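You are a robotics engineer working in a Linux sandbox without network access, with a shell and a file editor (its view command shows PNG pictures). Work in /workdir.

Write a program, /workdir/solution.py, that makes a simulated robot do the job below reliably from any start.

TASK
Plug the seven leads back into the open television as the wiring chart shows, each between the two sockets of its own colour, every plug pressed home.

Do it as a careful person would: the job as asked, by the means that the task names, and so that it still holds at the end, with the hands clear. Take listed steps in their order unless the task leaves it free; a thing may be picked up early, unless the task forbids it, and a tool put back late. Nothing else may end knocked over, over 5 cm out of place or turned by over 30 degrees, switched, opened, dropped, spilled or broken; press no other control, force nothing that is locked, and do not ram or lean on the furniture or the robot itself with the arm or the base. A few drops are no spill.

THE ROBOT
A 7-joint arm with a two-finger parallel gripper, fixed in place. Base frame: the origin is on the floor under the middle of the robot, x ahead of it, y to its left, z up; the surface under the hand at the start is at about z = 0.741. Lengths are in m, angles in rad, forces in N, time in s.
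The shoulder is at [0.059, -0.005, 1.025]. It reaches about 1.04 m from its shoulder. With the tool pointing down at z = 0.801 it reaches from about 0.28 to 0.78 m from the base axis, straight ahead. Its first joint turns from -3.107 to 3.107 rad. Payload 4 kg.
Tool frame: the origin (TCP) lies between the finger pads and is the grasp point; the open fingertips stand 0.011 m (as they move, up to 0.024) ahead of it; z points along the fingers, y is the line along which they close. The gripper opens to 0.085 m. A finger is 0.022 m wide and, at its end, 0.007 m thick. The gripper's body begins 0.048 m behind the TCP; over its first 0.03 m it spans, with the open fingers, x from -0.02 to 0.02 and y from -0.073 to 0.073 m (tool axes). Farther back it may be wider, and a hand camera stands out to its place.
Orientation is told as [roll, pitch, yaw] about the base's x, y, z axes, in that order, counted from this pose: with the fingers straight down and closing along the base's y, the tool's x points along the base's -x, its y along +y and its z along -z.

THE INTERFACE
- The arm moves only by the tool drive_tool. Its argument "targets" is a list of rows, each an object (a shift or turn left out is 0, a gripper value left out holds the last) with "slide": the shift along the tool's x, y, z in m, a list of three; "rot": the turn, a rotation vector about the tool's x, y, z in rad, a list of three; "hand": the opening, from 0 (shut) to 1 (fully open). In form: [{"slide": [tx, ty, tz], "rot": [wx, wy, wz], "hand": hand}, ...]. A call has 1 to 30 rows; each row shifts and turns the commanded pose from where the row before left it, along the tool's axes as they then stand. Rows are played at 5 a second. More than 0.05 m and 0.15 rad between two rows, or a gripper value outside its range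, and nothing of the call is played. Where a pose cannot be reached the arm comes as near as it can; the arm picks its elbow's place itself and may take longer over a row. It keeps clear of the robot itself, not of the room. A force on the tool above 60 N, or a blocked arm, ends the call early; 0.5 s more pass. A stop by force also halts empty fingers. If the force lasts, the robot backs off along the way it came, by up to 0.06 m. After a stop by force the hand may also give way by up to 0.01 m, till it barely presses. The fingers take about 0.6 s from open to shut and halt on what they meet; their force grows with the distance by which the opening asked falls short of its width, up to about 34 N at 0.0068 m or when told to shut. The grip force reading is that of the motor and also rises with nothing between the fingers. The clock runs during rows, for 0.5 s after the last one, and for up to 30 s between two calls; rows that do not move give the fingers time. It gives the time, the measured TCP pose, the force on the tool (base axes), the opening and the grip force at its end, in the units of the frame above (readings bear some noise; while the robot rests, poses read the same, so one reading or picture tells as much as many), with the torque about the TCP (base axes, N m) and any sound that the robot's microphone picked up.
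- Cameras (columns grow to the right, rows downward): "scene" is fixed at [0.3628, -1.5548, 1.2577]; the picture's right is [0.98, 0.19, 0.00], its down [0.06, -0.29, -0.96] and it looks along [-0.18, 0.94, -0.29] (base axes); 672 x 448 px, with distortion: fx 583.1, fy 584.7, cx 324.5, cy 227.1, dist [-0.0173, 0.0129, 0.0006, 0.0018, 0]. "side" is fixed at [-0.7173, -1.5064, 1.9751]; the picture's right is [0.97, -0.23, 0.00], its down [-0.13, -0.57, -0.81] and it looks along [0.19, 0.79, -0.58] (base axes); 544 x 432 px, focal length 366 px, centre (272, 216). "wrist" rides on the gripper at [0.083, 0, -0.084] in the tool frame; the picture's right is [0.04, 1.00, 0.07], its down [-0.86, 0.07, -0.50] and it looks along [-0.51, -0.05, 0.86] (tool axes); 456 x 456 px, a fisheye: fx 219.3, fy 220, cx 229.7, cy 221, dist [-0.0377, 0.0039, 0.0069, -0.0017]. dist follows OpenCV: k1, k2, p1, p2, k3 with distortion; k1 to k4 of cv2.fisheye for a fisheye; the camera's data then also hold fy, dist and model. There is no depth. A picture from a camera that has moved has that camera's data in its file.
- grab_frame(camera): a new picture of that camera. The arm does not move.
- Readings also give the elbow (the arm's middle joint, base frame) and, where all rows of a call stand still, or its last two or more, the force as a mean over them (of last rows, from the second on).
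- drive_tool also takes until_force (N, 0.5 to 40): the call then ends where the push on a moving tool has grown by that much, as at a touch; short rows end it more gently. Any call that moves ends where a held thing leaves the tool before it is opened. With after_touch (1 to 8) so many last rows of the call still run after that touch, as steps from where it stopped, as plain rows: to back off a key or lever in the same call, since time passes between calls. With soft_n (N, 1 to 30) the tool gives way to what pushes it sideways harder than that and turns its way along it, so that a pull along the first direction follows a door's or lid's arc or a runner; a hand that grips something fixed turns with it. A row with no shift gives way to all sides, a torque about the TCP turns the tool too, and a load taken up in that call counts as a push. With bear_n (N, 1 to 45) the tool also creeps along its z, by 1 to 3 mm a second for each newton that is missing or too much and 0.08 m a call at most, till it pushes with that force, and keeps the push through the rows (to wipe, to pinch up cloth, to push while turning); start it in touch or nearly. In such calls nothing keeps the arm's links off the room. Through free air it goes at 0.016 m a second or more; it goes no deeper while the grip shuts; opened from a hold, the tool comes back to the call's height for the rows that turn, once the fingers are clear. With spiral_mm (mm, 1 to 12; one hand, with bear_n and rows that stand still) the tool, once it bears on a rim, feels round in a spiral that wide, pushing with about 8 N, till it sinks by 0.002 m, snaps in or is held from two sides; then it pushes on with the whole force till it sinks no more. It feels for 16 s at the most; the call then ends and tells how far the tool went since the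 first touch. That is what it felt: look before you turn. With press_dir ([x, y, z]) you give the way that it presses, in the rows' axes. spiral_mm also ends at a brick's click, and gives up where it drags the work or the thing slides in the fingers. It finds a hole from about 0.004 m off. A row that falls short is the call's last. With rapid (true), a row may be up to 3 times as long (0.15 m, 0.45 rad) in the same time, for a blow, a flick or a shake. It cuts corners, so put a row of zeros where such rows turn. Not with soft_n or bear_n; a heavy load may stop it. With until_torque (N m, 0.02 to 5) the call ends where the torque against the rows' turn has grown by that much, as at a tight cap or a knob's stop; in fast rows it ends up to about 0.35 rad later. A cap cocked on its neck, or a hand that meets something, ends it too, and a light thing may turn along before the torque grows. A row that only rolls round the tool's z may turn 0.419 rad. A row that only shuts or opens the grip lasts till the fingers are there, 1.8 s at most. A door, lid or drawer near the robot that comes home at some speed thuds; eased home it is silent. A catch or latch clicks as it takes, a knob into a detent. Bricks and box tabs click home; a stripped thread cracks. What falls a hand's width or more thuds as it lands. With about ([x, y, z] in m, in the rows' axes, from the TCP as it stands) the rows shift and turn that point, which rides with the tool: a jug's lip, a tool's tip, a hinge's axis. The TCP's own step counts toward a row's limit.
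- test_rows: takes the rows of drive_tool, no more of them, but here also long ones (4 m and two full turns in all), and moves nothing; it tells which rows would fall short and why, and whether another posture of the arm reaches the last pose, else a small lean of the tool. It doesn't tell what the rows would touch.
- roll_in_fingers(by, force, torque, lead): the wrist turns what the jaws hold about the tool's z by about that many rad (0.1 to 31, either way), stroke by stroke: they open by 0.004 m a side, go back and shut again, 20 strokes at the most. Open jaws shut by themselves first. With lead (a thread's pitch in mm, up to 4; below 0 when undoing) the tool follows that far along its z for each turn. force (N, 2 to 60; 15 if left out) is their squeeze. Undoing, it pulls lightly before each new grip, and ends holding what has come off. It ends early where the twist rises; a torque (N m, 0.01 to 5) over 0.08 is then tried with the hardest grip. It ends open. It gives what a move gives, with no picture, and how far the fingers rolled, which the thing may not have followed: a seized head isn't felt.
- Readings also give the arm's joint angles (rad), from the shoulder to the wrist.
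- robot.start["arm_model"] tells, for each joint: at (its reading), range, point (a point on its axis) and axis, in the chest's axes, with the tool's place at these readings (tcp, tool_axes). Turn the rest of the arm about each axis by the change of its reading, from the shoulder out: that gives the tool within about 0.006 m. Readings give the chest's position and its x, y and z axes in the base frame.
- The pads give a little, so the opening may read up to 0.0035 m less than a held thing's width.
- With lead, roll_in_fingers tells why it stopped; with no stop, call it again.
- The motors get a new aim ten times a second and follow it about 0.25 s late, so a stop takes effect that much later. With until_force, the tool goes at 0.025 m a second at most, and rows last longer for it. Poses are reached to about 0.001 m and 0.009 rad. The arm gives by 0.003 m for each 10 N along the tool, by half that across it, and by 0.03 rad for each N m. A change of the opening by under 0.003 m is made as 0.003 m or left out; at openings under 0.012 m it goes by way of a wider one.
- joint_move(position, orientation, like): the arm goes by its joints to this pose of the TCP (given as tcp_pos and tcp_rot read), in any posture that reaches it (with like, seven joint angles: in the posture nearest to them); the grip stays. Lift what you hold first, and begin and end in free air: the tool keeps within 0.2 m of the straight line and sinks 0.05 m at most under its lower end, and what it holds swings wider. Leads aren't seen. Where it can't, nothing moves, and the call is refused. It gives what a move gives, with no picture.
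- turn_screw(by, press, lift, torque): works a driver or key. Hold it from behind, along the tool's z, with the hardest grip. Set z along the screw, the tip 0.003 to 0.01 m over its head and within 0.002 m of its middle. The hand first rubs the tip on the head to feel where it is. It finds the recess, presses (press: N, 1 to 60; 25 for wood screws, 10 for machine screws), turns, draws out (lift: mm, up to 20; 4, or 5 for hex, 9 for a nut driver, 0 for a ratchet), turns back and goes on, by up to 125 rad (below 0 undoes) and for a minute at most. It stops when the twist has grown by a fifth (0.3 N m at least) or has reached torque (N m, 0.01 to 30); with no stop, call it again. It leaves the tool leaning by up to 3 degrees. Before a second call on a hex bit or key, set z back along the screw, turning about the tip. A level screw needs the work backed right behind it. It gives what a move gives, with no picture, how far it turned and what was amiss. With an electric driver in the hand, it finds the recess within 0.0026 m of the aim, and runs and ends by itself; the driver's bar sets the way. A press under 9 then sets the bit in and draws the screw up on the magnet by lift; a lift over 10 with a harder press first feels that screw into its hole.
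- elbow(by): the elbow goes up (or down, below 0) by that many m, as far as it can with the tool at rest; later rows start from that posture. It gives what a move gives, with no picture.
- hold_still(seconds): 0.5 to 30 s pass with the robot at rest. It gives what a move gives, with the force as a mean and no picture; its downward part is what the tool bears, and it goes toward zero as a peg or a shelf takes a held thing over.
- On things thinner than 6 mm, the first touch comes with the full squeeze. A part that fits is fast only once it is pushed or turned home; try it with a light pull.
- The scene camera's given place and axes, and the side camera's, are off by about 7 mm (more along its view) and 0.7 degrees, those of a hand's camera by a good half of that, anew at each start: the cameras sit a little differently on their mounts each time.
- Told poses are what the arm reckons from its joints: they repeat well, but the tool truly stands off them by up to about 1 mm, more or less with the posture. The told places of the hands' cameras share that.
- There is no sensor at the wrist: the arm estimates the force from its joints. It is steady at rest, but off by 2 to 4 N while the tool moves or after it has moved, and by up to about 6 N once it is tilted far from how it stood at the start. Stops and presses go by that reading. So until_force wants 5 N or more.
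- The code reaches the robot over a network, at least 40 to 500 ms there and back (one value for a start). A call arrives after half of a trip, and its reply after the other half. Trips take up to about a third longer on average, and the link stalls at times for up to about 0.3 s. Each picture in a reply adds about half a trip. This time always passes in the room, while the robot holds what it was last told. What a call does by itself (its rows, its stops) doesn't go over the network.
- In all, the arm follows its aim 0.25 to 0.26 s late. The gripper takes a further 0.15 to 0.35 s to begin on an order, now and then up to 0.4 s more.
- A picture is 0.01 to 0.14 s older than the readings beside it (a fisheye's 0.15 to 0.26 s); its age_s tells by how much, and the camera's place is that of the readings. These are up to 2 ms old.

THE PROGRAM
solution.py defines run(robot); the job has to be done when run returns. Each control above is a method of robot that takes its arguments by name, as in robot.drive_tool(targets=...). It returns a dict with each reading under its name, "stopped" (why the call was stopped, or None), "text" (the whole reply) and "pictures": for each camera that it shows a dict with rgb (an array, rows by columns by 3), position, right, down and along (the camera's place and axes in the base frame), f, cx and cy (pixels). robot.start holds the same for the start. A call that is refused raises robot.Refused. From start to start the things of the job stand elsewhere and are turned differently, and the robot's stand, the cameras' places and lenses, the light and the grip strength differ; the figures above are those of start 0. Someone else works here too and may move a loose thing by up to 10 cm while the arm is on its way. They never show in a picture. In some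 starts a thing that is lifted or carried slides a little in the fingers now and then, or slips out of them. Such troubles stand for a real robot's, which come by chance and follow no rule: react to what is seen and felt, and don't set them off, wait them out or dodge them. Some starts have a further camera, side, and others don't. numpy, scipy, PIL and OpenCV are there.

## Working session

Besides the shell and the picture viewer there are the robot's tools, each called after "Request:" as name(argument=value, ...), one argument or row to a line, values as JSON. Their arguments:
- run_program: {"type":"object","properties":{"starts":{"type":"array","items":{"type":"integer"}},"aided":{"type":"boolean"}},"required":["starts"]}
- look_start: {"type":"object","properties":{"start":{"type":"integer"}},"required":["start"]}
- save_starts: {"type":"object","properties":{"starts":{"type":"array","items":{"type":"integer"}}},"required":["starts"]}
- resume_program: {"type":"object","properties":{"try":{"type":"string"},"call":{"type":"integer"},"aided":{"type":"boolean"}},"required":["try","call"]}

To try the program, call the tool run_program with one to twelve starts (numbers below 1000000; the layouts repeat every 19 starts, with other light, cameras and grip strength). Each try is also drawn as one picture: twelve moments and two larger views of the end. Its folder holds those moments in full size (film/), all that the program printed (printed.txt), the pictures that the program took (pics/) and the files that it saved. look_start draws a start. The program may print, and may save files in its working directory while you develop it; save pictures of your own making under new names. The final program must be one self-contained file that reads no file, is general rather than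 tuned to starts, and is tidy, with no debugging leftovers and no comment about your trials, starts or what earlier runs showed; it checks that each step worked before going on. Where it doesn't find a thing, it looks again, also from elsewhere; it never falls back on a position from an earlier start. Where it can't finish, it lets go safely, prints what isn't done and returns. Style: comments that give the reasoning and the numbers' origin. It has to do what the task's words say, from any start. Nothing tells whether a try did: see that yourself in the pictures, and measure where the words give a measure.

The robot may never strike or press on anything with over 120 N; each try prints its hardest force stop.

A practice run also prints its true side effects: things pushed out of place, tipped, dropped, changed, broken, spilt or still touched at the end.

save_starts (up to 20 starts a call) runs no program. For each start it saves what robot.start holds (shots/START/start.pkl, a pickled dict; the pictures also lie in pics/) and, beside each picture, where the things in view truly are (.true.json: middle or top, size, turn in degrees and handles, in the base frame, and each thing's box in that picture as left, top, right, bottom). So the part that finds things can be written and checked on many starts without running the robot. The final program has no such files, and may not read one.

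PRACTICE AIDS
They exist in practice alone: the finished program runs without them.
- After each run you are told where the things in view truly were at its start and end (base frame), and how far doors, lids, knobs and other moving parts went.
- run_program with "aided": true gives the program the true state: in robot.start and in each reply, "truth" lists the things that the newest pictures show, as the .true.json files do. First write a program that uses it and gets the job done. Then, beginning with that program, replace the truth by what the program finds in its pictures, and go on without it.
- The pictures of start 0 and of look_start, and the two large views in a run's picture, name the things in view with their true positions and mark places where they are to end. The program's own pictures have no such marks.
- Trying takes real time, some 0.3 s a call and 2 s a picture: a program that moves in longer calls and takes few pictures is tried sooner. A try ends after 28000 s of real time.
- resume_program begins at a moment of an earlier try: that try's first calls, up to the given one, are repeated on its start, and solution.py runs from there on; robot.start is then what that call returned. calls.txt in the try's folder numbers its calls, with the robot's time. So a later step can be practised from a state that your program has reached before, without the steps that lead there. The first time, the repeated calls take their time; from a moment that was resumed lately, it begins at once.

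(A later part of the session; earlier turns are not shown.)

```bash
cd /workdir; cat src/p5_plan.py | tail -n +271
```

```text
    to the side 'fall' of the x axis. As it is springy, it then draws the free plug back to
    0.16 m, or to the television's edge, and turns it (figures measured on these leads).
    """
    tv, socket = room.tv, SOCKETS[first]
    for side, veer in itertools.product((1, -1), np.radians(range(-30, 31, 6))):
        way = tv * Pose(socket, turn((side * np.pi / 2 + veer) * UP))
        edge = (TV_HALF[1] - side * socket[1]) / np.cos(veer)
        aside = -fall * side * np.interp(edge, (0.12, 0.16), (0.045, 0.025))
        pitch = np.interp(edge, (0.05, 0.105, 0.135), (0.14, 0.31, 0.45))
        lying = way * Pose((np.clip(edge + 0.03, 0.16, 0.205), aside, 0), attitude(-9 * aside, pitch))
        swing = abs(wrap(azimuth(way.into(tv.out(SOCKETS[second])))))
        cost = (veer / 0.2) ** 2 + 0.3 * swing + 5.0 * (edge > 0.18) + awkwardness(lying, room)
        cost += 100 * max(0.04 - room.off_arches(way.p, way.out((0.2, 0, 0))), 0)
        # The plug touches down 45 mm beyond the cord's reach and is then drawn into line.
        yield Drape(cost, way.out((0.245, 0, BENCH_Z + BODY_HALF[1])), put_on_ground(lying, room))


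def perches(first, room):
    """(cost, pose): where the hand can lay a plug whose cord is anchored in the first socket."""
    anchor = room.tv.out(SOCKETS[first])
    for angle, radius in itertools.product(np.radians(range(0, 360, 12)), (0.14, 0.17, 0.2)):
        lying = Pose(anchor + radius * heading(angle), turn(angle * UP))
        # The springy cord is at ease with the plug about 0.16 m out.
        cost = awkwardness(lying, room) + ((radius - 0.16) / 0.03) ** 2
        yield cost + 100 * max(0.04 - room.off_arches(anchor, lying.p), 0), lying


def berths(near, room):
    """(cost, pose): where a free lead can be laid out beside the television, by one plug."""
    strip = plane_grid(0.15, 0.03, 0.005) - (0.12, 0, 0)
    for (x, yaw), y, side in itertools.product(((0.16, 0), (0.2, 0), (-0.06, np.pi)),
                                               (0.3, 0.33, 0.36, 0.39), (1, -1)):
        lying = room.tv * Pose((x, side * y, BENCH_Z + BODY_HALF[2]), turn(yaw * UP))
        crowded = room.air_under(lying.out(strip)).min() < 0
        yield 5 * np.linalg.norm(lying.p - near) + 2.0 * crowded + awkwardness(lying, room), lying


def pinning_corner(lead, tv):
    """The corner of the television that rests on a lead's cord, or None."""
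    if tilted(tv) and len(lead.loose) == 2:
        corner = np.append(TV_HALF * np.sign(tv.R[2, :2]), BENCH_Z)
        line = tv.into(np.linspace(lead.loose[0].p, lead.loose[1].p, 30))
        under = (np.abs(line[:, :2]) < TV_HALF + 0.01).all(1) & (line[:, 1] * corner[1] > 0)
        if under.any():
            return tv.out(np.copysign(corner, line[under].mean(0)))
    return None


def holding(held, place, R):
    """The hand's pose that has the held plug at a place."""
    return Pose(place - R @ held.p, R)


def free_route(start, held, home, room, trail, landing, yaw):
    """The hand's way with a lead whose other plug lies at 'trail' and is to land at 'landing'.

    Returns three stretches: lifting the lead, swinging it over and laying it down.
    """
    def aloft(place, height, share):
        place = place + (height - room.tv.into(place)[2]) * UP
        return holding(held, place, eased(Pose(place, turn(share * yaw * UP) @ start.R)).R)

    # Rising toward the lead's other end peels it off the bench instead of dragging it about.
    plug = (start * held).p
    top = plug + 0.45 * (trail - plug)
    top[:2] = unit(top[:2]) * np.clip(np.hypot(*top[:2]), 0.3, 0.75)
    lift = [start.shifted(0.02 * UP), aloft(top, CARRY_HEIGHT, 0)]
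    # The stiff cord loops out behind a plug: its far tip hangs 0.06 m back and 0.2 m down.
    end = home * held.inverse()
    touch = landing + 0.06 * unit((upright(end.R) @ held.R[:, 0]) * (1, 1, 0)) + 0.2 * UP
    swing = [aloft(top + s * (touch - top), CARRY_HEIGHT, s) for s in (0.25, 0.5, 0.75, 1)]
    swing.append(aloft(touch, room.tv.into(touch)[2], 1))
    # Coming down early leaves the free plug where it landed; the level end draws the cord straight.
    over = home.p + HOVER * UP
    low = over + 0.3 * (landing - over) * (1, 1, 0) + 0.03 * UP
    lay = [holding(held, low, swing[-1].toward(end, 0.7).R), holding(held, over, end.R)]
    return lift, swing, lay


def tethered_route(start, held, home, anchor, orbit, yaw):
    """The hand's way with a plug on its cord round the seated one, in the same three stretches.

    On the way the plug comes within 0.12 m of it, so that the cord arches clear of the boards.
    """
    end = home * held.inverse()
    plug, over = (start * held).p - anchor, home.p + HOVER * UP - anchor
    radii = (np.hypot(*plug[:2]), 0.12, 0.11 - 0.015 * abs(orbit), np.hypot(*over[:2]))
    unturned = Pose(start.p, turn(-yaw * UP) @ end.R)
    route = []
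    for s in np.linspace(0.125, 1, 8):
        radius = np.interp(s, (0, 0.3, 0.6, 1), radii)
        height = np.interp(s, (0, 0.25, 0.875, 1), (plug[2] + 0.025, 0.075, 0.075, over[2]))
        progress = np.interp(s, (0.15, 0.875), (0, 1))
        R = turn(progress * yaw * UP) @ start.toward(unturned, s).R
        place = anchor + radius * heading(azimuth(plug) + progress * orbit) + height * UP
        route.append(holding(held, place, R))
    return [start.shifted(0.02 * UP)], [], route


def dragging_route(start, held, home, yaw):
    """The hand's way with a plug straight over the bench, in the same three stretches."""
    end = home * held.inverse()
    unturned = Pose(end.p, turn(-yaw * UP) @ end.R)
    route = [(start.toward(unturned, s), turn(s * yaw * UP)) for s in np.linspace(0, 1, 5)]
    return [], [], [Pose(pose.p + 0.02 * UP, spin @ pose.R) for pose, spin in route]


# A plug's way to the pose 'home': in a socket or, with no socket, on the ground. 'lying' is where
# the lead's other plug will then lie, if it is free.
Plan = collections.namedtuple('Plan', 'cost grasp socket home lying route')

# Laying a plug down elsewhere is a detour, priced above all sound ways of plugging it in.
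DETOUR = 12


def path_of(plan):
    """All the hand's way, from over the plug to its place and up again."""
    tool, end = plan.grasp.tool, plan.home * plan.grasp.held.inverse()
    route = sum(plan.route(tool, plan.grasp.held, plan.home), [])
    return [tool.shifted(0.06 * UP), tool] + route + [end, end.shifted(0.04 * UP)]


def far_end(plug):
    """Where the other plug of a straight lead lies."""
    return plug.nudged([-CORD_LENGTH - 0.028, 0, 0, 0, 0, np.pi])


class Planner:
    """Chooses how the next plug of one lead is taken and where it goes."""

    def __init__(self, arm, room, leads, lead):
        self.arm, self.room, self.leads, self.lead = arm, room, leads, lead
        self.drapes = {}

    def routes(self, cost, grasp, socket, home, drape=None):
        """The plans that bring a grasped plug to a pose, one for each way of turning."""
        lead, tool, end = self.lead, grasp.tool, home * grasp.held.inverse()
        for yaw in both_ways(azimuth(upright(end.R)[:, 0]) - azimuth(upright(tool.R)[:, 0])):
            plan = Plan(cost + grasp.cost + 0.2 * abs(yaw), grasp, socket, home, None, None)
            if lead.seated:
                anchor = self.room.tv.out(SOCKETS[lead.seated[0]])
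                for orbit in both_ways(azimuth(home.p - anchor) - azimuth(tool.p - anchor)):
                    # An arch swung round is twisted by twice that angle, less the plug's turn.
                    twist = ((2 * orbit - yaw) / 4) ** 2 + 3 * max(abs(orbit) - np.pi, 0)
                    yield plan._replace(cost=plan.cost + twist, route=functools.partial(
                        tethered_route, anchor=anchor, orbit=orbit, yaw=yaw))
            elif drape:
                others = [other.p for other in lead.loose if other is not grasp.plug]
                trail = others[0] if others else (tool * grasp.held).out((-CORD_LENGTH / 2, 0, 0))
                yield plan._replace(lying=drape.lying, route=functools.partial(
                    free_route, room=self.room, trail=trail, landing=drape.landing, yaw=yaw))
            else:
                yield plan._replace(lying=far_end(home),
                                    route=functools.partial(dragging_route, yaw=yaw))

    def drape(self, first, fall):
        """The best way to lay the lead out from a first socket, the second plug's turn included."""
        if (first, fall) not in self.drapes:
            second = sum(self.lead.sockets) - first
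            drape = min(drapes(first, second, fall, self.room), key=lambda way: way.cost)
            later = copy.copy(self.lead)
            later.seated, later.loose, later.misses = [first], [drape.lying], 0
            leads = [later if lead is self.lead else lead for lead in self.leads]
            sequel = drape.cost < DETOUR and Planner(
                self.arm, copy.copy(self.room), leads, later).plan(detours=False)
            # The forecast is rough, so it counts half.
            cost = drape.cost + 0.5 * (min(sequel.cost, DETOUR) if sequel else DETOUR) - 3
            self.drapes[first, fall] = drape._replace(cost=cost)
        return self.drapes[first, fall]

    def to_sockets(self, ways):
        tv, free = self.room.tv, [k for k in self.lead.sockets if k not in self.lead.seated]
        for socket, grasp, flip in itertools.product(free, ways, (0, 1)):
            home = seat(tv, socket, flip)
            if self.lead.seated:
                yield from self.routes(0, grasp, socket, home)
                continue
            pointing = (home * grasp.held.inverse()).R[:, 2] @ tv.R[:, 0]
            falls = [fall for fall in (1, -1) if fall * pointing > -0.1]
            drape = max((self.drape(socket, fall) for fall in falls), key=lambda way: way.cost)
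            yield from self.routes(drape.cost + len(falls) - 1, grasp, socket, home, drape)

    def laid(self, grasp, place):
        """The pose in which the hand can let go of a grasped plug at a place on the ground."""
        _, pitch, roll = Rotation.from_matrix(grasp.plug.R).as_euler('ZYX')
        R = attitude(azimuth(place.R[:, 0]), np.clip(pitch, 0, 0.5), roll)
        home = put_on_ground(Pose(place.p, R), self.room)
        pads, rest = self.room.hand_clearance(home * grasp.held.inverse(), grasp.width + 0.01)
        return home.shifted(np.clip(0.002 - min(pads, rest - 0.003), 0.002, 0.03) * UP)

    def to_ground(self, ways):
        """Plans that lay a plug where it is easy to take."""
        lead, room = self.lead, self.room
        round_anchor = list(perches(lead.seated[0], room)) if lead.seated else None
        for grasp in ways:
            places = [(cost + 4.0 * (place.gap(grasp.plug)[0] < 0.04), place)
                      for cost, place in round_anchor or berths(grasp.tool.p, room)]
            for cost, place in sorted(places, key=lambda place: place[0])[:12]:
                drape = Drape(0, far_end(place).out((0.045, 0, 0)), far_end(place))
                yield from self.routes(lead.detour + cost, grasp, None, self.laid(grasp, place), drape)

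    def out_from_under(self, corner, ways):
        """Plans that peel a cord out from under a corner of the television.

        The closer the pull is to the diagonal, the less it turns the television.
        """
        diagonal = azimuth(corner - self.room.tv.p)
        for grasp, veer in itertools.product(ways, np.arange(0, 1.1, 0.25)):
            angle = diagonal + np.copysign(veer, wrap(azimuth(grasp.plug.p - corner) - diagonal))
            place = Pose(corner + (CORD_LENGTH + 0.02) * heading(angle), turn(angle * UP))
            cost = 4 * veer + awkwardness(place, self.room) - 30 * grasp.plug.gap(Pose(corner, place.R))[0]
            yield from self.routes(cost, grasp, None, self.laid(grasp, place))

    def choose(self, plans, margin_of):
        """The cheapest plan that the hand has room for and the arm can follow, or None."""
        room, misses, best = self.room, self.lead.misses, None
        # What has failed is not simply done again: each miss blurs the costs some more.
        random = np.random.default_rng(misses)
        blur = collections.defaultdict(lambda: random.uniform(0, min(0.7 * misses, 4)))
        plans = [plan._replace(cost=plan.cost + blur[id(plan.grasp)] + blur[id(plan.home)])
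                 for plan in plans]
        for plan in sorted(plans, key=lambda plan: plan.cost)[:300]:
            if best and plan.cost > best.cost - 0.1:
                break
            path = path_of(plan)
            if room.hand_clearance(path[-2], plan.grasp.width + 0.01)[1] < 0.003:
                continue
            cost = plan.cost + 2 * room.brushing(path)
            if (best is None or cost < best.cost) and room.passable(path):
                margin = margin_of(path)
                cost += 15 * max(0.2 - margin, 0)
                if margin > 0.04 and (best is None or cost < best.cost):
                    best = plan._replace(cost=cost)
        return best

    def plan(self, detours=True):
        """The best plan for the empty hand, or None."""
        lead, room, firm, rough = self.lead, self.room, [], []
        for plug in lead.loose:
            room.furnish(self.leads, lead, [plug])
            firm += grasps(plug, room)
            rough += hauls(plug, room) if detours else []
        room.furnish(self.leads, lead, lead.loose)
        firm, rough = ([way for way in ways if self.arm.postures_for([way.tool], room)]
                       for ways in (firm, rough))
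        corner = pinning_corner(lead, room.tv)
        if corner is not None:
            plans = self.out_from_under(corner, rough + firm)
        else:
            plans = [*self.to_sockets(firm), *(self.to_ground(rough + firm) if detours else [])]
        return self.choose(
            plans, lambda path: max([-1] + [m for m, _ in self.arm.postures_for(path, room)]))

    def plan_on(self, plans):
        """The best of these plans for the hand that already holds the plug, or None."""
        return self.choose(plans, lambda path: self.arm.margin_from_here(path[2:], self.room))
```

```bash
cd /workdir; cat src/p6_job.py
```

```text
# ---------------------------------------------------------------------------
# Looking round
# ---------------------------------------------------------------------------

# Socket tops over the floor, to a centimetre: the told bench height and the television's.
NOMINAL_HEIGHT = 0.741 - BENCH_Z
# Merits of a fit: it is worth a closer look, it is taken for a plug, it surely is one.
FAINT_MERIT, LEAST_MERIT, SURE_MERIT = -0.25, 0.0, 0.5


def viewpoint(target, distance, yaw, pitch):
    """The hand's pose that has a target a little above the picture's middle, clear of the pads."""
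    R = tool_axes((0, pitch, yaw))
    return Pose(target - R @ ((0.083, 0, -0.084) + distance * np.array([-0.2, 0, 0.98])), R)


class Lead:
    def __init__(self, name, sockets, paint):
        self.name, self.sockets, self.paint = name, sockets, paint
        self.seated = []        # the sockets that hold its plugs
        self.loose = []         # the poses of its other plugs, as far as they are known
        self.mirages = []       # places that seemed to hold one of them, but did not
        self.misses = 0         # how often it has had its turn since a plug last went in
        self.detour = DETOUR    # what laying it down elsewhere costs at present

    @property
    def done(self):
        return len(self.seated) == 2


class Scout:
    """Keeps the picture of the room and the leads up to date, with the wrist's camera."""

    def __init__(self, arm):
        self.arm, self.room, self.leads = arm, None, []
        self.lookouts = []      # (view, the television's pose then) from the survey

    def look(self):
        view = self.arm.look()
        view.blank_chart(self.room.chart)
        return view

    def look_from(self, poses):
        self.room.furnish(self.leads)
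        return [self.look() for pose in poses if self.arm.get_ready([pose], self.room)]

    def survey(self):
        """Finds the television, the chart and the leads, and calibrates the camera on the way."""
        arm = self.arm
        far = [View(arm.robot.start['pictures']['wrist'], arm.pose, arm.opening, arm.mount)]
        high = NOMINAL_HEIGHT + 0.28        # 5 cm over the chart, wherever that stands
        arm.grip(0.034)
        for x, y in ((0.4, -0.08), (0.4, -0.2), (0.4, 0.04), (0.32, -0.08), (0.5, -0.08),
                     (0.36, 0.25), (0.36, -0.4), (0.4, -0.12)):
            arm.follow([arm.pose.shifted(max(high - arm.pose.p[2], 0) * UP)])
            pose = Pose((x, y, high), tool_axes((0, 0.2, np.pi)))
            if not arm.move_joints(pose, NEUTRAL):
                arm.follow([pose])
            far.append(arm.look())
            tv = find_tv(far[-4:], NOMINAL_HEIGHT)
            near = tv and self.views_all_round(tv)
            fit = near and calibrate(near, tv)
            if fit:
                break
        else:
            raise Setback('the television and its sockets are not to be made out')
        tv, arm.mount = fit
        near = [view for view in near if len(sight_slots(view, tv, 1.5 * MM)) >= 3]
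        wiring, bench = socket_colours(near, tv), bench_tint(near, tv)
        self.room = Room(tv, find_chart(far + near, tv, wiring) or self.room.chart)
        tints = {name: colour for name, (_, colour) in wiring.items()}
        self.leads = [Lead(name, pair, Paint(name, tints, bench))
                      for name, (pair, _) in wiring.items()]
        # From the middle outward, so that no lead has to be laid out across a finished one.
        self.leads.sort(key=lambda lead: abs(SOCKETS[lead.sockets, 1].mean()))
        self.lookouts = [(view, tv) for view in near]
        DBGS('scene', tv=tv, chart=self.room.chart, mount=arm.mount, wiring=wiring, bench=bench)
        for view in near:
            view.blank_chart(self.room.chart)
        views = near + self.bench_views(0)
        for lead in self.leads:
            self.spot(lead, views)

    def views_all_round(self, tv):
        """Pictures of the sockets with the wrist turned and tilted every way."""
        # Until the chart is found, it is taken to stand right behind the television.
        self.room = Room(tv, tv * Pose((0.15, 0, BENCH_Z), turn((0, -CHART_SLOPE, 0))))
        poses = [viewpoint(tv.out((0, y, 0)), distance, azimuth(tv.p) + quarters * np.pi / 2, pitch)
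                 for y, distance, quarters, pitch in (
                     (0, 0.33, 2, 0.3), (-0.1, 0.27, 3, 0.4), (0.1, 0.27, 3, -0.1), (0.1, 0.27, 2, 0.6),
                     (-0.1, 0.27, 2, 0.6), (-0.1, 0.27, 1, -0.1), (0.1, 0.27, 1, 0.4))]
        return [self.arm.look() for pose in poses
                if self.arm.get_ready([self.room.raised(pose)], self.room)]

    def bench_views(self, variant):
        """Pictures of the bench round the television; each variant looks from other sides."""
        yaw = np.pi + (0, 0.8, -0.8)[variant % 3]
        places = self.room.tv.out([(x, y, BENCH_Z) for x, y in (
            (0.15, 0.36), (-0.08, 0.36), (-0.08, -0.34), (0.15, -0.34))])
        return self.look_from([self.room.raised(viewpoint(place, 0.3, azimuth(place) + yaw, 0.35))
                               for place in places])

    def tv_views(self, lookouts):
        return self.look_from([self.room.tv * tv.inverse() * view.tool for view, tv in lookouts])

    def close_views(self, plug, variant):
        """Pictures of a plug from three sides, as low as the hand may go."""
        room, choices = self.room, []
        room.furnish(self.leads)
        for rank, yaw in enumerate(np.roll([np.pi, 2.1, -2.1, 1.0, -1.0], -variant)):
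            R, poses = tool_axes((0, 0, azimuth(plug.p) + yaw)), []
            # The fingers stay beside the plug, where they do not hide it.
            for shift in ((-0.04, 0.1, 0), (-0.15, 0, 0), (-0.04, -0.1, 0)):
                pose = eased(Pose(plug.p + R @ shift + 0.07 * UP, R))
                while room.air_under(pose.out(room.hull)).min() < 0.04 or room.brushing([pose] * 2):
                    pose = pose.shifted(0.01 * UP)
                if room.passable([pose] * 2) and len(self.arm.kinematics.postures(pose)) > 5:
                    poses.append(pose)
            choices.append((sum(0.4 + plug.p[2] - pose.p[2] for pose in poses) - 0.02 * rank, poses))
        return self.look_from(max(choices, key=lambda choice: choice[0])[1])

    def plugs_in(self, views, lead, around, reach, count, least):
        """Up to 'count' further loose plugs of a lead that the views show, the surest first."""
        tv, found = self.room.tv, []
        anchors = tv.out(SOCKETS[lead.seated])
        known = [*(anchors + 0.015 * UP), *(plug.p for plug in lead.loose), *lead.mirages]
        places = [place for place in plug_candidates(views, lead.paint, tv, around, reach, known)
                  if (np.linalg.norm(anchors - place, axis=1) < CORD_LENGTH + 0.03).all()]
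        for place in places[:8]:
            merit, plug = fit_plug(views, lead.paint, oddness(tv, place, anchors), place)
            others = known + [other.p for _, other in found]
            is_socket = np.linalg.norm(tv.out(SOCKETS - 0.005 * UP) - plug.p, axis=1).min() < 0.013
            if merit > least and not is_socket and all(np.linalg.norm(plug.p - p) > 0.02 for p in others):
                found.append((merit, plug))
            if sum(merit > SURE_MERIT for merit, _ in found) >= count:
                break
        DBG('   found', lead.name, [(round(float(m), 2), (tv.into(q.p) * 1e3).round().astype(int).tolist()) for m, q in found])
        return [self.at_rest(plug) for _, plug in sorted(found, key=lambda f: -f[0])[:count]]

    def at_rest(self, plug):
        """Evens out the noise of a fit where the plug plainly lies flat on the ground."""
        flat = Pose(plug.p, turn(azimuth(plug.R[:, 0]) * UP))
        resting = put_on_ground(flat, self.room)
        if abs(plug.R[2, 2]) > np.cos(0.12) and flat.gap(resting)[0] < 3 * MM:
            return flat.toward(resting, 0.4)
        return plug

    def spot(self, lead, views):
        """Searches all the bench for a lead's loose plugs."""
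        lead.loose = []
        lead.loose = self.plugs_in(views, lead, self.room.tv.out((0.08, 0, 0)), (0.35, 0.65),
                                   2 - len(lead.seated), FAINT_MERIT)

    def search(self, lead):
        self.spot(lead, self.tv_views(self.lookouts[:5]) + self.bench_views(lead.misses))
        if not lead.loose:
            lead.mirages = []
            raise Setback('its plug is not to be seen')

    def inspect(self, lead, plug):
        """Finds a plug, and its neighbours, anew from close by, since they may have been moved."""
        views = self.close_views(plug, lead.misses)
        lead.loose.remove(plug)
        if len(views) < 2:
            raise Setback('the camera cannot get near its plug')
        for other in self.leads:
            for near in [q for q in other.loose if other is not lead and q.gap(plug)[0] < 0.07]:
                other.loose.remove(near)
                other.loose += self.plugs_in(views, other, near.p, (0.06, 0.06), 1, LEAST_MERIT) or [near]
        seen = self.plugs_in(views, lead, plug.p, (0.11, 0.11), 1, LEAST_MERIT)
        DBGS('inspect', name=lead.name, n=len(views), guess=plug, found=seen, seated=list(lead.seated))
        DBG('   seen', lead.name, len(views), [(self.room.tv.into(q.p) * 1e3).round(1) for q in [plug] + seen], [DBGypr(self.room.tv.inverse() * q) for q in seen], [DBGT(lead.name, q) for q in seen])
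        if not seen:
            lead.mirages.append(plug.p)
            raise Setback('its plug is not where it was expected')
        lead.loose += seen
        return seen[0]

    def follow_tv(self):
        """Checks from above that the television, which lies loose, is where it was."""
        for lookout in [self.lookouts[0]] * 3:
            views = self.tv_views([lookout])
            shift = views and tv_shift(*lookout, views[0], self.room.tv)
            DBG('   tv shift', shift and shift.p * 1e3, shift and rotvec(shift.R)[2])
            # The arm's own reckoning is off by up to a millimetre.
            if not shift or np.abs(shift.out(SOCKETS) - SOCKETS).max() < 1.5 * MM:
                break
            self.room.tv = self.room.tv * shift

    def level_tv(self):
        """Notes that the television has come down flat, off the cord that it lay on."""
        tv = self.room.tv
        drop = np.abs(tv.R[2, :2]) @ TV_HALF
        self.room = Room(Pose(tv.p - drop * UP, turn(azimuth(tv.R[:, 0]) * UP)), self.room.chart)

    def check_sockets(self):
        """Looks whether a plug has come out again: its socket's slot then shows."""
        self.follow_tv()
        views = self.tv_views(self.lookouts)
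        slots = collections.Counter(
            k for view in views for k, _ in sight_slots(view, self.room.tv, 2 * MM))
        DBGS('check', n=len(views), seated=[k for lead in self.leads for k in lead.seated])
        DBG('slots', dict(slots))
        for lead in self.leads:
            if any(slots[k] >= 3 for k in lead.seated):
                lead.seated, lead.loose = [k for k in lead.seated if slots[k] < 3], []
```

```bash
cd /workdir; cat src/p7_job.py; cat src/wrap.py; cat d.py
```

```text
# ---------------------------------------------------------------------------
# Pressing a plug home
# ---------------------------------------------------------------------------

# Arm and grip together give about this much for each newton, downward and sideways.
GIVE_DOWN, GIVE_ASIDE = 0.45 * MM, 0.2 * MM


class Insertion:
    """Feels for a slot with the held plug and presses it in until it snaps.

    The plug is lifted between tries: dragged over the socket, it would pivot in the fingers.
    """

    def __init__(self, arm, home, held):
        self.arm, self.home, self.down = arm, home, home.R[:, 0]
        # The hand's pose that has the plug's tip in the slot's mouth.
        self.top = (home * held.inverse()).shifted(-TIP_LENGTH * self.down)
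        self.unloaded = arm.force
        arm.sounds = ''

    @property
    def snapped(self):
        return 'snap' in self.arm.sounds

    @property
    def depth(self):
        return (self.arm.pose.p - self.top.p) @ self.down

    @property
    def load(self):
        return (self.unloaded - self.arm.force) @ self.down

    def slide(self, by):
        """Shifts the arm's aim, which under load lies ahead of where the hand is."""
        return self.arm.drive([{'slide': (by @ self.arm.pose.R).tolist()}])

    def touch(self, aim):
        """Sets the plug down with about 7 N, by aiming 3 mm too deep."""
        self.arm.follow([aim.shifted(-0.007 * self.down), aim.shifted(-0.003 * self.down)], 0.1)
        self.unloaded = self.arm.force
        self.arm.follow([aim.shifted(0.003 * self.down)], 0.07)

    def lift(self):
        self.slide(-(max(self.load, 0) * GIVE_DOWN + max(self.depth, 0) + 0.006) * self.down)

    def find_level(self):
        """Feels the socket's top beside the slot: pictures tell a held plug's length least well."""
        self.top = self.top.shifted(-0.003 * self.down)
        for _ in range(6):
            self.touch(self.top.shifted(0.006 * self.home.R[:, 2]))
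            depth = self.depth
            self.top = self.top.shifted(depth * self.down)
            DBG('   level', depth * 1e3, self.arm.force - self.unloaded)
            if depth < 1.5 * MM:
                self.lift()
            if abs(depth) < 1.0 * MM:
                return
        raise Setback('its socket is not to be felt')

    def rock(self):
        """Rocks the plug by 4 degrees each way about the slot's mouth, to free it if wedged."""
        here, mouth = self.arm.pose, self.home.out((BODY_HALF[0], 0, 0))
        spins = [turn(angle * here.R[:, 1]) for angle in (0, 0.035, 0.07, 0, -0.07, -0.035, 0)]
        self.arm.drive(as_rows([Pose(mouth + R @ (here.p - mouth), R @ here.R) for R in spins]))

    def push(self):
        """Pushes harder, 4 N at a time, for as long as the plug gives way. Returns the load.

        A slot resists like a spring, with up to 45 N at 4 mm, and then takes the plug in.
        """
        for step in range(16):
            DBG('    push', (self.arm.pose.p - self.top.p) @ self.home.R * 1e3, (self.arm.force - self.unloaded) @ self.home.R, self.snapped)
            if self.load > (14 if self.snapped else 48) or self.depth > TIP_LENGTH + 1.5 * MM \
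                    or not self.snapped and self.depth < min(0.2 + 0.3 * step, 3) * MM:
                break
            # Giving way to most of the sideways force lets the slot centre the plug.
            aside = self.arm.force - self.unloaded + self.load * self.down
            if not self.slide(0.002 * self.down + 0.7 * GIVE_ASIDE * np.clip(aside, -8, 8)):
                break
            if self.load > 27 and self.depth > 2.5 * MM and not self.snapped:
                self.rock()
        return self.load

    def push_afresh(self, width):
        """Half way in, a plug stands by itself. A fresh grip, higher up, takes out any wedging."""
        self.slide(-max(self.load, 0) * GIVE_DOWN * self.down)
        self.arm.grip(width + 0.008)
        self.slide((0.003 - self.depth) * self.down)
        self.arm.grip(0)
        self.slide(0.003 * self.down)
        self.push()

    def attempt(self, width, doubt):
        """Tries the likeliest places for the slot; whether the plug snapped in."""
        DBGS('press', top=self.top, home=self.home)
        self.find_level()
        # The aim is least sure in the direction of the lean, which the camera looks along.
        pads = unit(self.top.R[:, 1] - (self.top.R[:, 1] @ self.down) * self.down)
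        grid = plane_grid(7 * MM, 5 * MM, 0.25 * MM)
        chance = np.exp(-np.hypot(grid[..., 0] / 1.2, grid[..., 1] / 0.7) / MM / np.sqrt(doubt))
        offsets = grid @ np.array([np.cross(pads, self.down), pads, self.down])
        for _ in range(12):
            self.touch(self.top.shifted(offsets.reshape(-1, 3)[cv2.blur(chance, (9, 9)).argmax()]))
            tried = self.arm.pose.p - self.top.p - self.depth * self.down
            DBG('   feel', tried @ self.home.R * 1e3, self.depth * 1e3)
            load = self.push()
            if not self.snapped and self.depth > 4 * MM:
                self.push_afresh(width)
            DBGS('pushed', pose=self.arm.pose, snapped=self.snapped, top=self.top)
            if self.snapped:
                self.slide(-max(self.load, 0) * GIVE_DOWN * self.down)
                return True
            # After a hard or a deep push the plug may sit differently in the fingers.
            shaken = load > 20 or self.depth > 2.5 * MM
            self.top = self.top.shifted(0.3 * self.depth * self.down)
            self.lift()
            if shaken:
                break
            chance /= 1 + (1.4 * MM / (np.linalg.norm(offsets - tried, axis=-1) + 0.2 * MM)) ** 6
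        return False


# ---------------------------------------------------------------------------
# The job
# ---------------------------------------------------------------------------

class Job:
    def __init__(self, robot):
        self.arm = Arm(robot)
        self.scout = Scout(self.arm)

    @property
    def room(self):
        return self.scout.room

    def prepare(self, planner):
        """Looks closely at a lead's plugs, until the best plan is for one that has been seen."""
        lead, inspected = planner.lead, []
        if not lead.loose:
            self.scout.search(lead)
        while True:
            unseen = [plug for plug in lead.loose if plug not in inspected]
            plan = planner.plan() if inspected or len(unseen) > 1 else None
            if plan and plan.grasp.plug in inspected:
                return plan
            if not unseen:
                lead.loose = []
                raise Setback('there is no way to take its plug')
            inspected.append(self.scout.inspect(lead, plan.grasp.plug if plan else unseen[0]))

    def take(self, lead, plan):
        """Lowers the open hand round a plug and closes it. Returns the grasp as it came out."""
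        arm, room, grasp = self.arm, self.room, plan.grasp
        # The hand's back may press on the cord and shift the plug, so it is watched on the way.
        plug, tool = grasp.plug, grasp.tool
        for height in (0.02, 0, 0, 0):
            arm.follow([tool.shifted(height * UP)], 0.3, 8)
            misfit, seen = track_plug(self.scout.look(), lead.paint, room.tv, plug)
            DBG('   near', height, misfit, (seen.p - plug.p) * 1e3, DBGypr(room.tv.inverse() * seen), bool(arm.state['stopped']), (arm.pose.p - tool.p) * 1e3, DBGT(lead.name, seen))
            DBGS('near', name=lead.name, guess=plug, plug=seen, h=height, seated=list(lead.seated))
            if misfit > 0.8:
                raise Setback('its plug went out of sight')
            plug = seen
            spin = turn(rotvec(shortest_turn(grasp.plug.R[:, 0], plug.R[:, 0])) * UP)
            tool = Pose(plug.p + spin @ (grasp.tool.p - grasp.plug.p), spin @ grasp.tool.R)
            tool.p[2] = grasp.tool.p[2]
            if height:
                arm.follow([tool.shifted(height * UP)], 0.3)
            elif np.all(np.array(arm.pose.gap(tool)) < (2 * MM, 0.12)):
                break
        held = arm.pose.inverse() * plug
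        arm.grip(0)
        DBG('   width', arm.opening, 'wanted', grasp.width, arm.force)
        if arm.opening < CORD_RADIUS:
            raise Setback('the fingers closed on nothing')
        return grasp._replace(plug=plug, tool=arm.pose, held=held)

    def firm_up(self, lead, grasp):
        """Makes sure that the pads lie flat on a pair of faces, and looks how the plug sits."""
        for wait in (10, 0):
            misses = np.abs(self.arm.opening - 2 * BODY_HALF[1:])
            if misses.min() > MM and wait:
                self.arm.drive([{}] * wait)
        if misses.min() > 1.5 * MM:
            raise Setback('the pads did not close flat on its plug')
        closing = 1 + misses.argmin()
        grasp = grasp._replace(held=squared_up(grasp.held, closing), width=2 * BODY_HALF[closing])
        return self.look_in_hand(lead, grasp, 1, 0)

    def look_in_hand(self, lead, grasp, doubt, noise):
        """The grasp with the plug's pose looked at anew, if it has slid by more than 'noise'."""
        if abs(self.arm.opening - grasp.width) > 2.5 * MM:
            raise Setback('its plug slipped in the fingers')
        seen = fit_held(self.arm.look(), lead.paint, grasp.held, doubt)
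        DBG('   held', grasp.held.into(seen.p) * 1e3, np.degrees(rotvec(grasp.held.R.T @ seen.R)), self.arm.opening, DBGT(lead.name, self.arm.pose * seen))
        DBGS('held', name=lead.name, guess=grasp.held, seen=seen)
        return grasp._replace(held=seen) if grasp.held.gap(seen)[0] > noise else grasp

    def carry(self, plan, held):
        """Takes the held plug to just over its place, ready to stop if the lead is caught."""
        arm = self.arm
        for path, guard in zip(plan.route(arm.pose, held, plan.home), (15, None, 18)):
            if path and not arm.follow(path, 0.4, guard):
                DBG('   carry stop', arm.state['stopped'], arm.force, arm.opening, arm.joints)
                raise Setback('the lead was held back or lost on the way')

    def lay_down(self, lead, plan, held):
        self.carry(plan, held)
        self.arm.follow([plan.home * held.inverse()], 0.3, 6)
        # It has been laid as well as can be, so from there even a poor plan is worth a try.
        lead.loose, lead.detour = [plug for plug in (plan.home, plan.lying) if plug], 1.5 * DETOUR
        lead.misses += 1

    def plug_in(self, planner, plan, grasp):
        """Brings the held plug to a socket and presses it home."""
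        lead = planner.lead
        distance, angle = grasp.held.gap(plan.grasp.held)
        if distance > 0.004 or angle > 0.15:
            plan = planner.plan_on(planner.to_sockets([grasp]))
            DBGP(plan, self.room.tv)
            if plan is None:
                raise Setback('its plug sits badly in the fingers')
        lead.loose = []
        self.carry(plan, grasp.held)
        for doubt in (1, 3, 4):
            self.arm.follow([(plan.home * grasp.held.inverse()).shifted(HOVER * UP)], 0.3)
            grasp = self.look_in_hand(lead, grasp, doubt, 1.5 * MM / doubt)
            if Insertion(self.arm, plan.home, grasp.held).attempt(grasp.width, doubt):
                lead.seated.append(plan.socket)
                lead.loose = [plan.lying] if plan.lying else []
                lead.misses, lead.detour, lead.mirages = 0, DETOUR, []
                return
        raise Setback('its plug did not snap in')

    def put_aside(self, planner, grasp):
        """Lays a plug that cannot go on where it is easy to take again, or else where it is."""
        arm, lead = self.arm, planner.lead
        plan = arm.opening > CORD_RADIUS and not arm.state['stopped'] and planner.plan_on(
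            planner.to_ground([grasp._replace(tool=arm.pose)]))
        lead.loose = []
        DBGP(plan or None, self.room.tv)
        with contextlib.suppress(Setback):
            if plan:
                self.lay_down(lead, plan, grasp.held)
        if arm.opening > CORD_RADIUS and not lead.loose:
            air = min(self.room.hand_clearance(arm.pose, arm.opening)) - 0.015
            arm.follow([arm.pose.shifted(-max(air, 0) * UP)], 0.4, 8)

    def let_go(self):
        """Opens the fingers and draws them out of the cords.

        A cord may lie over a leaning finger or be wound round it. So the hand backs out and
        comes upright, and wherever it feels a pull it goes back and tries another way.
        """
        arm = self.arm
        arm.grip(max(arm.opening, 0.012) + 0.01)
        back = -arm.pose.R[:, 2]
        low = arm.pose.shifted(0.02 * back + 0.02 * UP)
        top = self.room.above(low)
        for sway, share, yaw in ((0.03, 1, 0), (0.08, 0.5, 0), (0, 1, 1.5), (0, 1, -1.5),
                                 (-0.08, 1, 0), (0, 1, 3), (0, 1, -3)):
            R = turn(yaw * UP) @ low.toward(top, share).R
            path = [low, Pose(low.toward(top, 0.35).p + sway * back * (1, 1, 0), R), Pose(top.p, R)]
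            if self.room.passable(path[1:]) and arm.margin_from_here(path, self.room) > -0.05:
                arm.follow(path, 0.5, 8)
                if not arm.state['stopped']:
                    break
                DBG('   snag', sway, yaw, arm.state['stopped'][:50], arm.force, self.room.tv.into(arm.pose.p))
                DBGS('snag', view=arm.look() and 0)
        else:
            DBG('   forced out')
            arm.follow([low], 0.5)
        arm.rise(self.room)

    def take_turn(self, lead):
        """Takes one loose plug of a lead to its socket, or to a better place to take it from."""
        self.scout.follow_tv()
        planner = Planner(self.arm, self.room, self.scout.leads, lead)
        plan = self.prepare(planner)
        DBGP(plan, self.room.tv)
        pinned = pinning_corner(lead, self.room.tv) is not None
        DBGS('state', tv=self.room.tv, leads={x.name: (list(x.seated), list(x.loose), x.misses) for x in self.scout.leads})
        # If taking it from here fails, laying it elsewhere becomes the better bet.
        lead.detour *= 0.7
        self.arm.grip(plan.grasp.opening)
        self.room.furnish(self.scout.leads)
        if not self.arm.get_ready(path_of(plan), self.room):
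            raise Setback('the arm did not get over its plug')
        self.room.furnish(self.scout.leads, lead, lead.loose)
        grasp = None
        try:
            grasp = self.take(lead, plan)
            lead.loose.remove(plan.grasp.plug)
            if plan.socket is None:
                self.lay_down(lead, plan, grasp.held)
            else:
                grasp = self.firm_up(lead, grasp)
                self.plug_in(planner, plan, grasp)
        except Setback:
            if grasp:
                self.put_aside(planner, grasp)
            raise
        finally:
            self.let_go()
        if pinned:
            self.scout.level_tv()

    def wire(self):
        """Gives each lead its turns, then checks all sockets; three times round at the most."""
        for _ in range(3):
            for lead in self.scout.leads:
                for _ in range(7):
                    if lead.done:
                        break
                    DBG('==', lead.name, len(lead.seated), 't', self.arm.state['time_s'], DBGN())
                    try:
                        self.take_turn(lead)
                    except Setback as setback:
                        print(f'{lead.name} lead: {setback}')
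                        lead.misses += 1
                    if 'pop' in self.arm.sounds:
                        self.arm.sounds = ''
                        self.scout.check_sockets()
            self.scout.check_sockets()
            if all(lead.done for lead in self.scout.leads):
                break


def run(robot):
    job = Job(robot)
    try:
        job.scout.survey()
        job.wire()
    except (Setback, robot.Refused) as trouble:
        print(f'Giving up: {trouble}')
    done = [lead.name for lead in job.scout.leads if lead.done]
    missing = [name for name in COLOURS if name not in done]
    print(f'Not plugged in at both ends: {", ".join(missing)}' if missing
          else 'All seven leads are plugged in.')

import pickle, time, traceback
_LOG = {'pics': [], 'events': [], 'calls': []}
_LAST = {}
def _plain(x):
    if isinstance(x, Pose): return ('Pose', x.p, x.R)
    if isinstance(x, (list, tuple)): return [_plain(y) for y in x]
    if isinstance(x, dict): return {k: _plain(v) for k, v in x.items()}
    return x
def DBGS(tag, **k):
    _LOG['events'].append(dict(tag=tag, pic=len(_LOG['pics']) - 1, call=len(_LOG['calls']), **_plain(k)))
def DBGN():
    return f"pic {len(_LOG['pics'])} call {len(_LOG['calls'])} real {time.time() - _LAST['t0']:.0f} cpu {time.process_time():.0f}"
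def DBGypr(P):
    a = Rotation.from_matrix(P.R).as_euler('ZYX', degrees=True); a[2] = (a[2] + 45) % 180 - 45
    return np.round(a).astype(int)
def DBGP(p, tv):
    if p is None: return print('   plan none')
    g = p.grasp; k = p.route.keywords; end = p.home * g.held.inverse()
    DBG('   plan', p.cost, 'plug', (tv.into(g.plug.p)[:2] * 1e3).round().astype(int), 'GROUND' if p.socket is None else 'socket', (tv.into(p.home.p)[:2] * 1e3).round().astype(int), 'w', round(g.width * 1e3), 'slant', round(np.degrees(np.arctan2(g.held.R[0, 0], g.held.R[2, 0]))), 'g', g.cost, 'lean', (-end.R[:, 2] @ tv.R)[:2].round(1), 'lying', p.lying and (tv.into(p.lying.p)[:2] * 1e3).round().astype(int), 'yaw', k['yaw'], 'orbit', k.get('orbit'))
    DBGS('plan', plug=g.plug, tool=g.tool, held=g.held, home=p.home, socket=p.socket, lying=p.lying, width=g.width)
def DBGT(name, pose):
    T = [t for t in _LAST.get('truth') or [] if t['name'] == name + ' plug']
    if not T: return ''
    c = pose.out((0.004, 0, 0)); t = min(T, key=lambda t: np.linalg.norm(t['centre'] - c))
    return f"TRUE-est {np.round((t['centre'] - c) @ pose.R * 1e3, 1)} tilt {t.get('tilt')}"
class _Spy:
    def __init__(s, r):
        s.r = r; s.start = r.start; s.Refused = r.Refused; s.state = r.start
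    def __getattr__(s, n):
        def f(**k):
            _LOG['calls'].append([n, {a: (len(b) if a == 'targets' else b) for a, b in k.items()}])
            out = getattr(s.r, n)(**k)
            if 'tcp_pos' in out: s.state = out
            _LOG['calls'][-1].append({a: b for a, b in out.items() if a not in ('pictures', 'truth', 'text', 'chest axes', 'chest position')})
            if n == 'grab_frame':
                _LAST['truth'] = out.get('truth')
                _LOG['pics'].append(dict(pictures={c: {a: b for a, b in p.items() if a != 'rgb'} for c, p in out['pictures'].items()}, call=len(_LOG['calls']), truth=out.get('truth'), state={a: s.state[a] for a in ('tcp_pos', 'tcp_rot', 'grip_width', 'joint angles', 'time_s')}))
            return out
        return f
_run = run
def run(robot):
    _LAST['t0'] = time.time()
    _LOG['start'] = {k: v for k, v in robot.start.items() if k != 'pictures'}
    try:
        _run(_Spy(robot))
    except Exception:
        print(traceback.format_exc())
    print('END', DBGN())
    pickle.dump(_LOG, open('log.pkl', 'wb'))
    print(' ' * 2500 + '.')
from core import *
import pickle,sys,time,os
from mont import mont
np.set_printoptions(precision=4,suppress=True,linewidth=200)
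def loadv(run,m=np.zeros(6)):
    L=pickle.load(open(run+'/log.pkl','rb')); vs=[]
    for d in L:
        if 'wrist' not in d['pictures']: vs.append(None); continue
        v=View(d['pictures']['wrist'],Pose(d['state']['tcp_pos'],tool_axes(d['state']['tcp_rot'])),d['state']['grip_width'],m); v.truth=d.get('truth'); vs.append(v)
    return vs
def u8(a): return np.clip(a,0,255).astype(np.uint8).copy()
def overlay(v,pose,paint,half=55,sc=1.5,place=None):
    c=CloseUp(v,pose.p if place is None else place,paint); im=cv2.resize(u8(c.sharp[100-half:100+half,100-half:100+half,:3]),None,fx=sc,fy=sc,interpolation=cv2.INTER_CUBIC)
    for mid,h in ((0,BODY_HALF),(TIP_MIDDLE,paint.tip_half)):
        q=(c.project(pose.p[None],pose.R[None],mid+CORNERS*h)[0]-(100-half)+0.5)*sc-0.5
        eye=pose.into(c.eye)-mid; vis=((eye[FACE_AXES]*FACE_SIDES-h[FACE_AXES])>0).any(1)
        for (i,j),w in zip(EDGES,vis):
            if w: cv2.line(im,(q[i]*16).astype(int),(q[j]*16).astype(int),(255,0,255),1,cv2.LINE_AA,4)
    return im
def ypr(P):
    a=Rotation.from_matrix(P.R).as_euler('ZYX',degrees=True); a[2]=(a[2]+45)%180-45; return np.round(a,1)
def scene(s):
    p,R,m,cp,cR,col=pickle.load(open('v/scenes.pkl','rb'))[s]; vs=loadv(f'runs/007_start{s}',m); tv=Pose(p,R)
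    for v in vs: v.blank_chart(Pose(cp,cR))
    b=bench_tint(vs,tv); P={n:Paint(n,{k:c[1] for k,c in col.items()},b) for n in COLOURS}
    return tv,m,Pose(cp,cR),col,P,vs
import glob
def unp(x):
    if isinstance(x,(tuple,list)) and len(x)==3 and isinstance(x[0],str) and x[0]=='Pose': return Pose(x[1],x[2])
    if isinstance(x,(list,tuple)): return [unp(y) for y in x]
    if isinstance(x,dict): return {k:unp(v) for k,v in x.items()}
    return x
class Run:
    def __init__(s,name):
        s.name=name; s.dir='runs/'+name; s.L=pickle.load(open(s.dir+'/log.pkl','rb')); s.ev=[unp(e) for e in s.L['events']]
        s.files=sorted(glob.glob(s.dir+'/pics/*_wrist.png'),key=lambda f:int(os.path.basename(f).split('_')[0]))[1:]
        e=s.ev[0]; s.tv,s.chart,s.mount,s.wiring,s.bench=e['tv'],e['chart'],e['mount'],e['wiring'],e['bench']; s.P={}
    def paint(s,n):
        if n not in s.P: s.P[n]=Paint(n,{k:c[1] for k,c in s.wiring.items()},s.bench)
        return s.P[n]
    def rgb(s,i): return cv2.imread(s.files[i])[...,::-1]
    def view(s,i):
        d=s.L['pics'][i]; v=View(dict(d['pictures']['wrist'],rgb=s.rgb(i)),Pose(d['state']['tcp_pos'],tool_axes(d['state']['tcp_rot'])),d['state']['grip_width'],s.mount)
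        v.truth=d['truth']; return v
    def truth(s,i,name,pose):
        T=[t for t in s.L['pics'][i]['truth'] or [] if t['name']==name+' plug']
        return min(T,key=lambda t:np.linalg.norm(t['centre']-pose.p)) if T else None
    def events(s,tag): return [e for e in s.ev if e['tag']==tag]
def lab(im,t):
    im=u8(im); cv2.putText(im,t,(2,12),cv2.FONT_HERSHEY_SIMPLEX,0.45,(255,255,255),1,cv2.LINE_AA); return im
class FakeRobot:
    Refused=Exception
    def __init__(s,start): s.start=start
def job_at(r,pic):
    """Job state as of a picture number, from the events."""
    job=Job(FakeRobot(r.L['start'])); job.arm.mount=r.mount; sc=job.scout; sc.room=Room(r.tv,r.chart)
    job.arm.state=dict(r.L['start'],**r.L['pics'][pic]['state'])
    sc.leads=[Lead(n,list(p),None) for n,(p,_) in r.wiring.items()]; L={l.name:l for l in sc.leads}
    for e in r.ev:
        if e['pic']>pic: break
        if e['tag']=='press': sock=int(np.linalg.norm(sc.room.tv.out(SOCKETS)-e['home'].p,axis=1).argmin())
        if e['tag']=='pushed' and e['snapped']:
            l=[l for l in sc.leads if sock in l.sockets][0]; l.seated=list(set(l.seated+[sock])); l.loose=[]
        if e['tag']=='inspect': L[e['name']].seated=list(e['seated']); L[e['name']].loose=list(e['found'])
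        if e['tag']=='state':
            sc.room=Room(e['tv'],r.chart)
            for n,(se,lo,mi) in e['leads'].items(): L[n].seated,L[n].loose,L[n].misses=list(se),list(lo),mi
    return job,L
def why(job,lead):
    room=job.room; P=Planner(job.arm,room,job.scout.leads,lead); firm,rough=[],[]
    for plug in lead.loose:
        room.furnish(P.leads,lead,[plug]); firm+=grasps(plug,room); rough+=hauls(plug,room)
        print(' plug',plug.p,(room.tv.into(plug.p)*1e3).round(),DBGypr(room.tv.inverse()*plug))
    room.furnish(P.leads,lead,lead.loose)
    f=lambda G:[(round(float(g.cost),1),round(g.width*1e3),round(np.degrees(np.arctan2(g.held.R[0,0],g.held.R[2,0])))) for g in G]
    print(' firm',f(firm),'rough',f(rough))
    for tag,plans in (('S',P.to_sockets(firm)),('G',P.to_ground(rough+firm))):
        c=collections.Counter()
        for p in plans:
            path=path_of(p)
            if room.hand_clearance(path[-2],p.grasp.width+0.01)[1]<0.003: c['endclear']+=1
            elif not room.passable(path): c['chart']+=1
            elif not job.arm.postures_for(path[:2],room): c['reach grasp']+=1
            elif max([-1]+[m for m,_ in job.arm.postures_for(path,room)])<=0.03: c['arm']+=1
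            else: c['ok']+=1
        print(' ',tag,dict(c))
    import io,contextlib; o=io.StringIO()
    with contextlib.redirect_stdout(o): P.plan()
    print(o.getvalue().splitlines()[-1])
```

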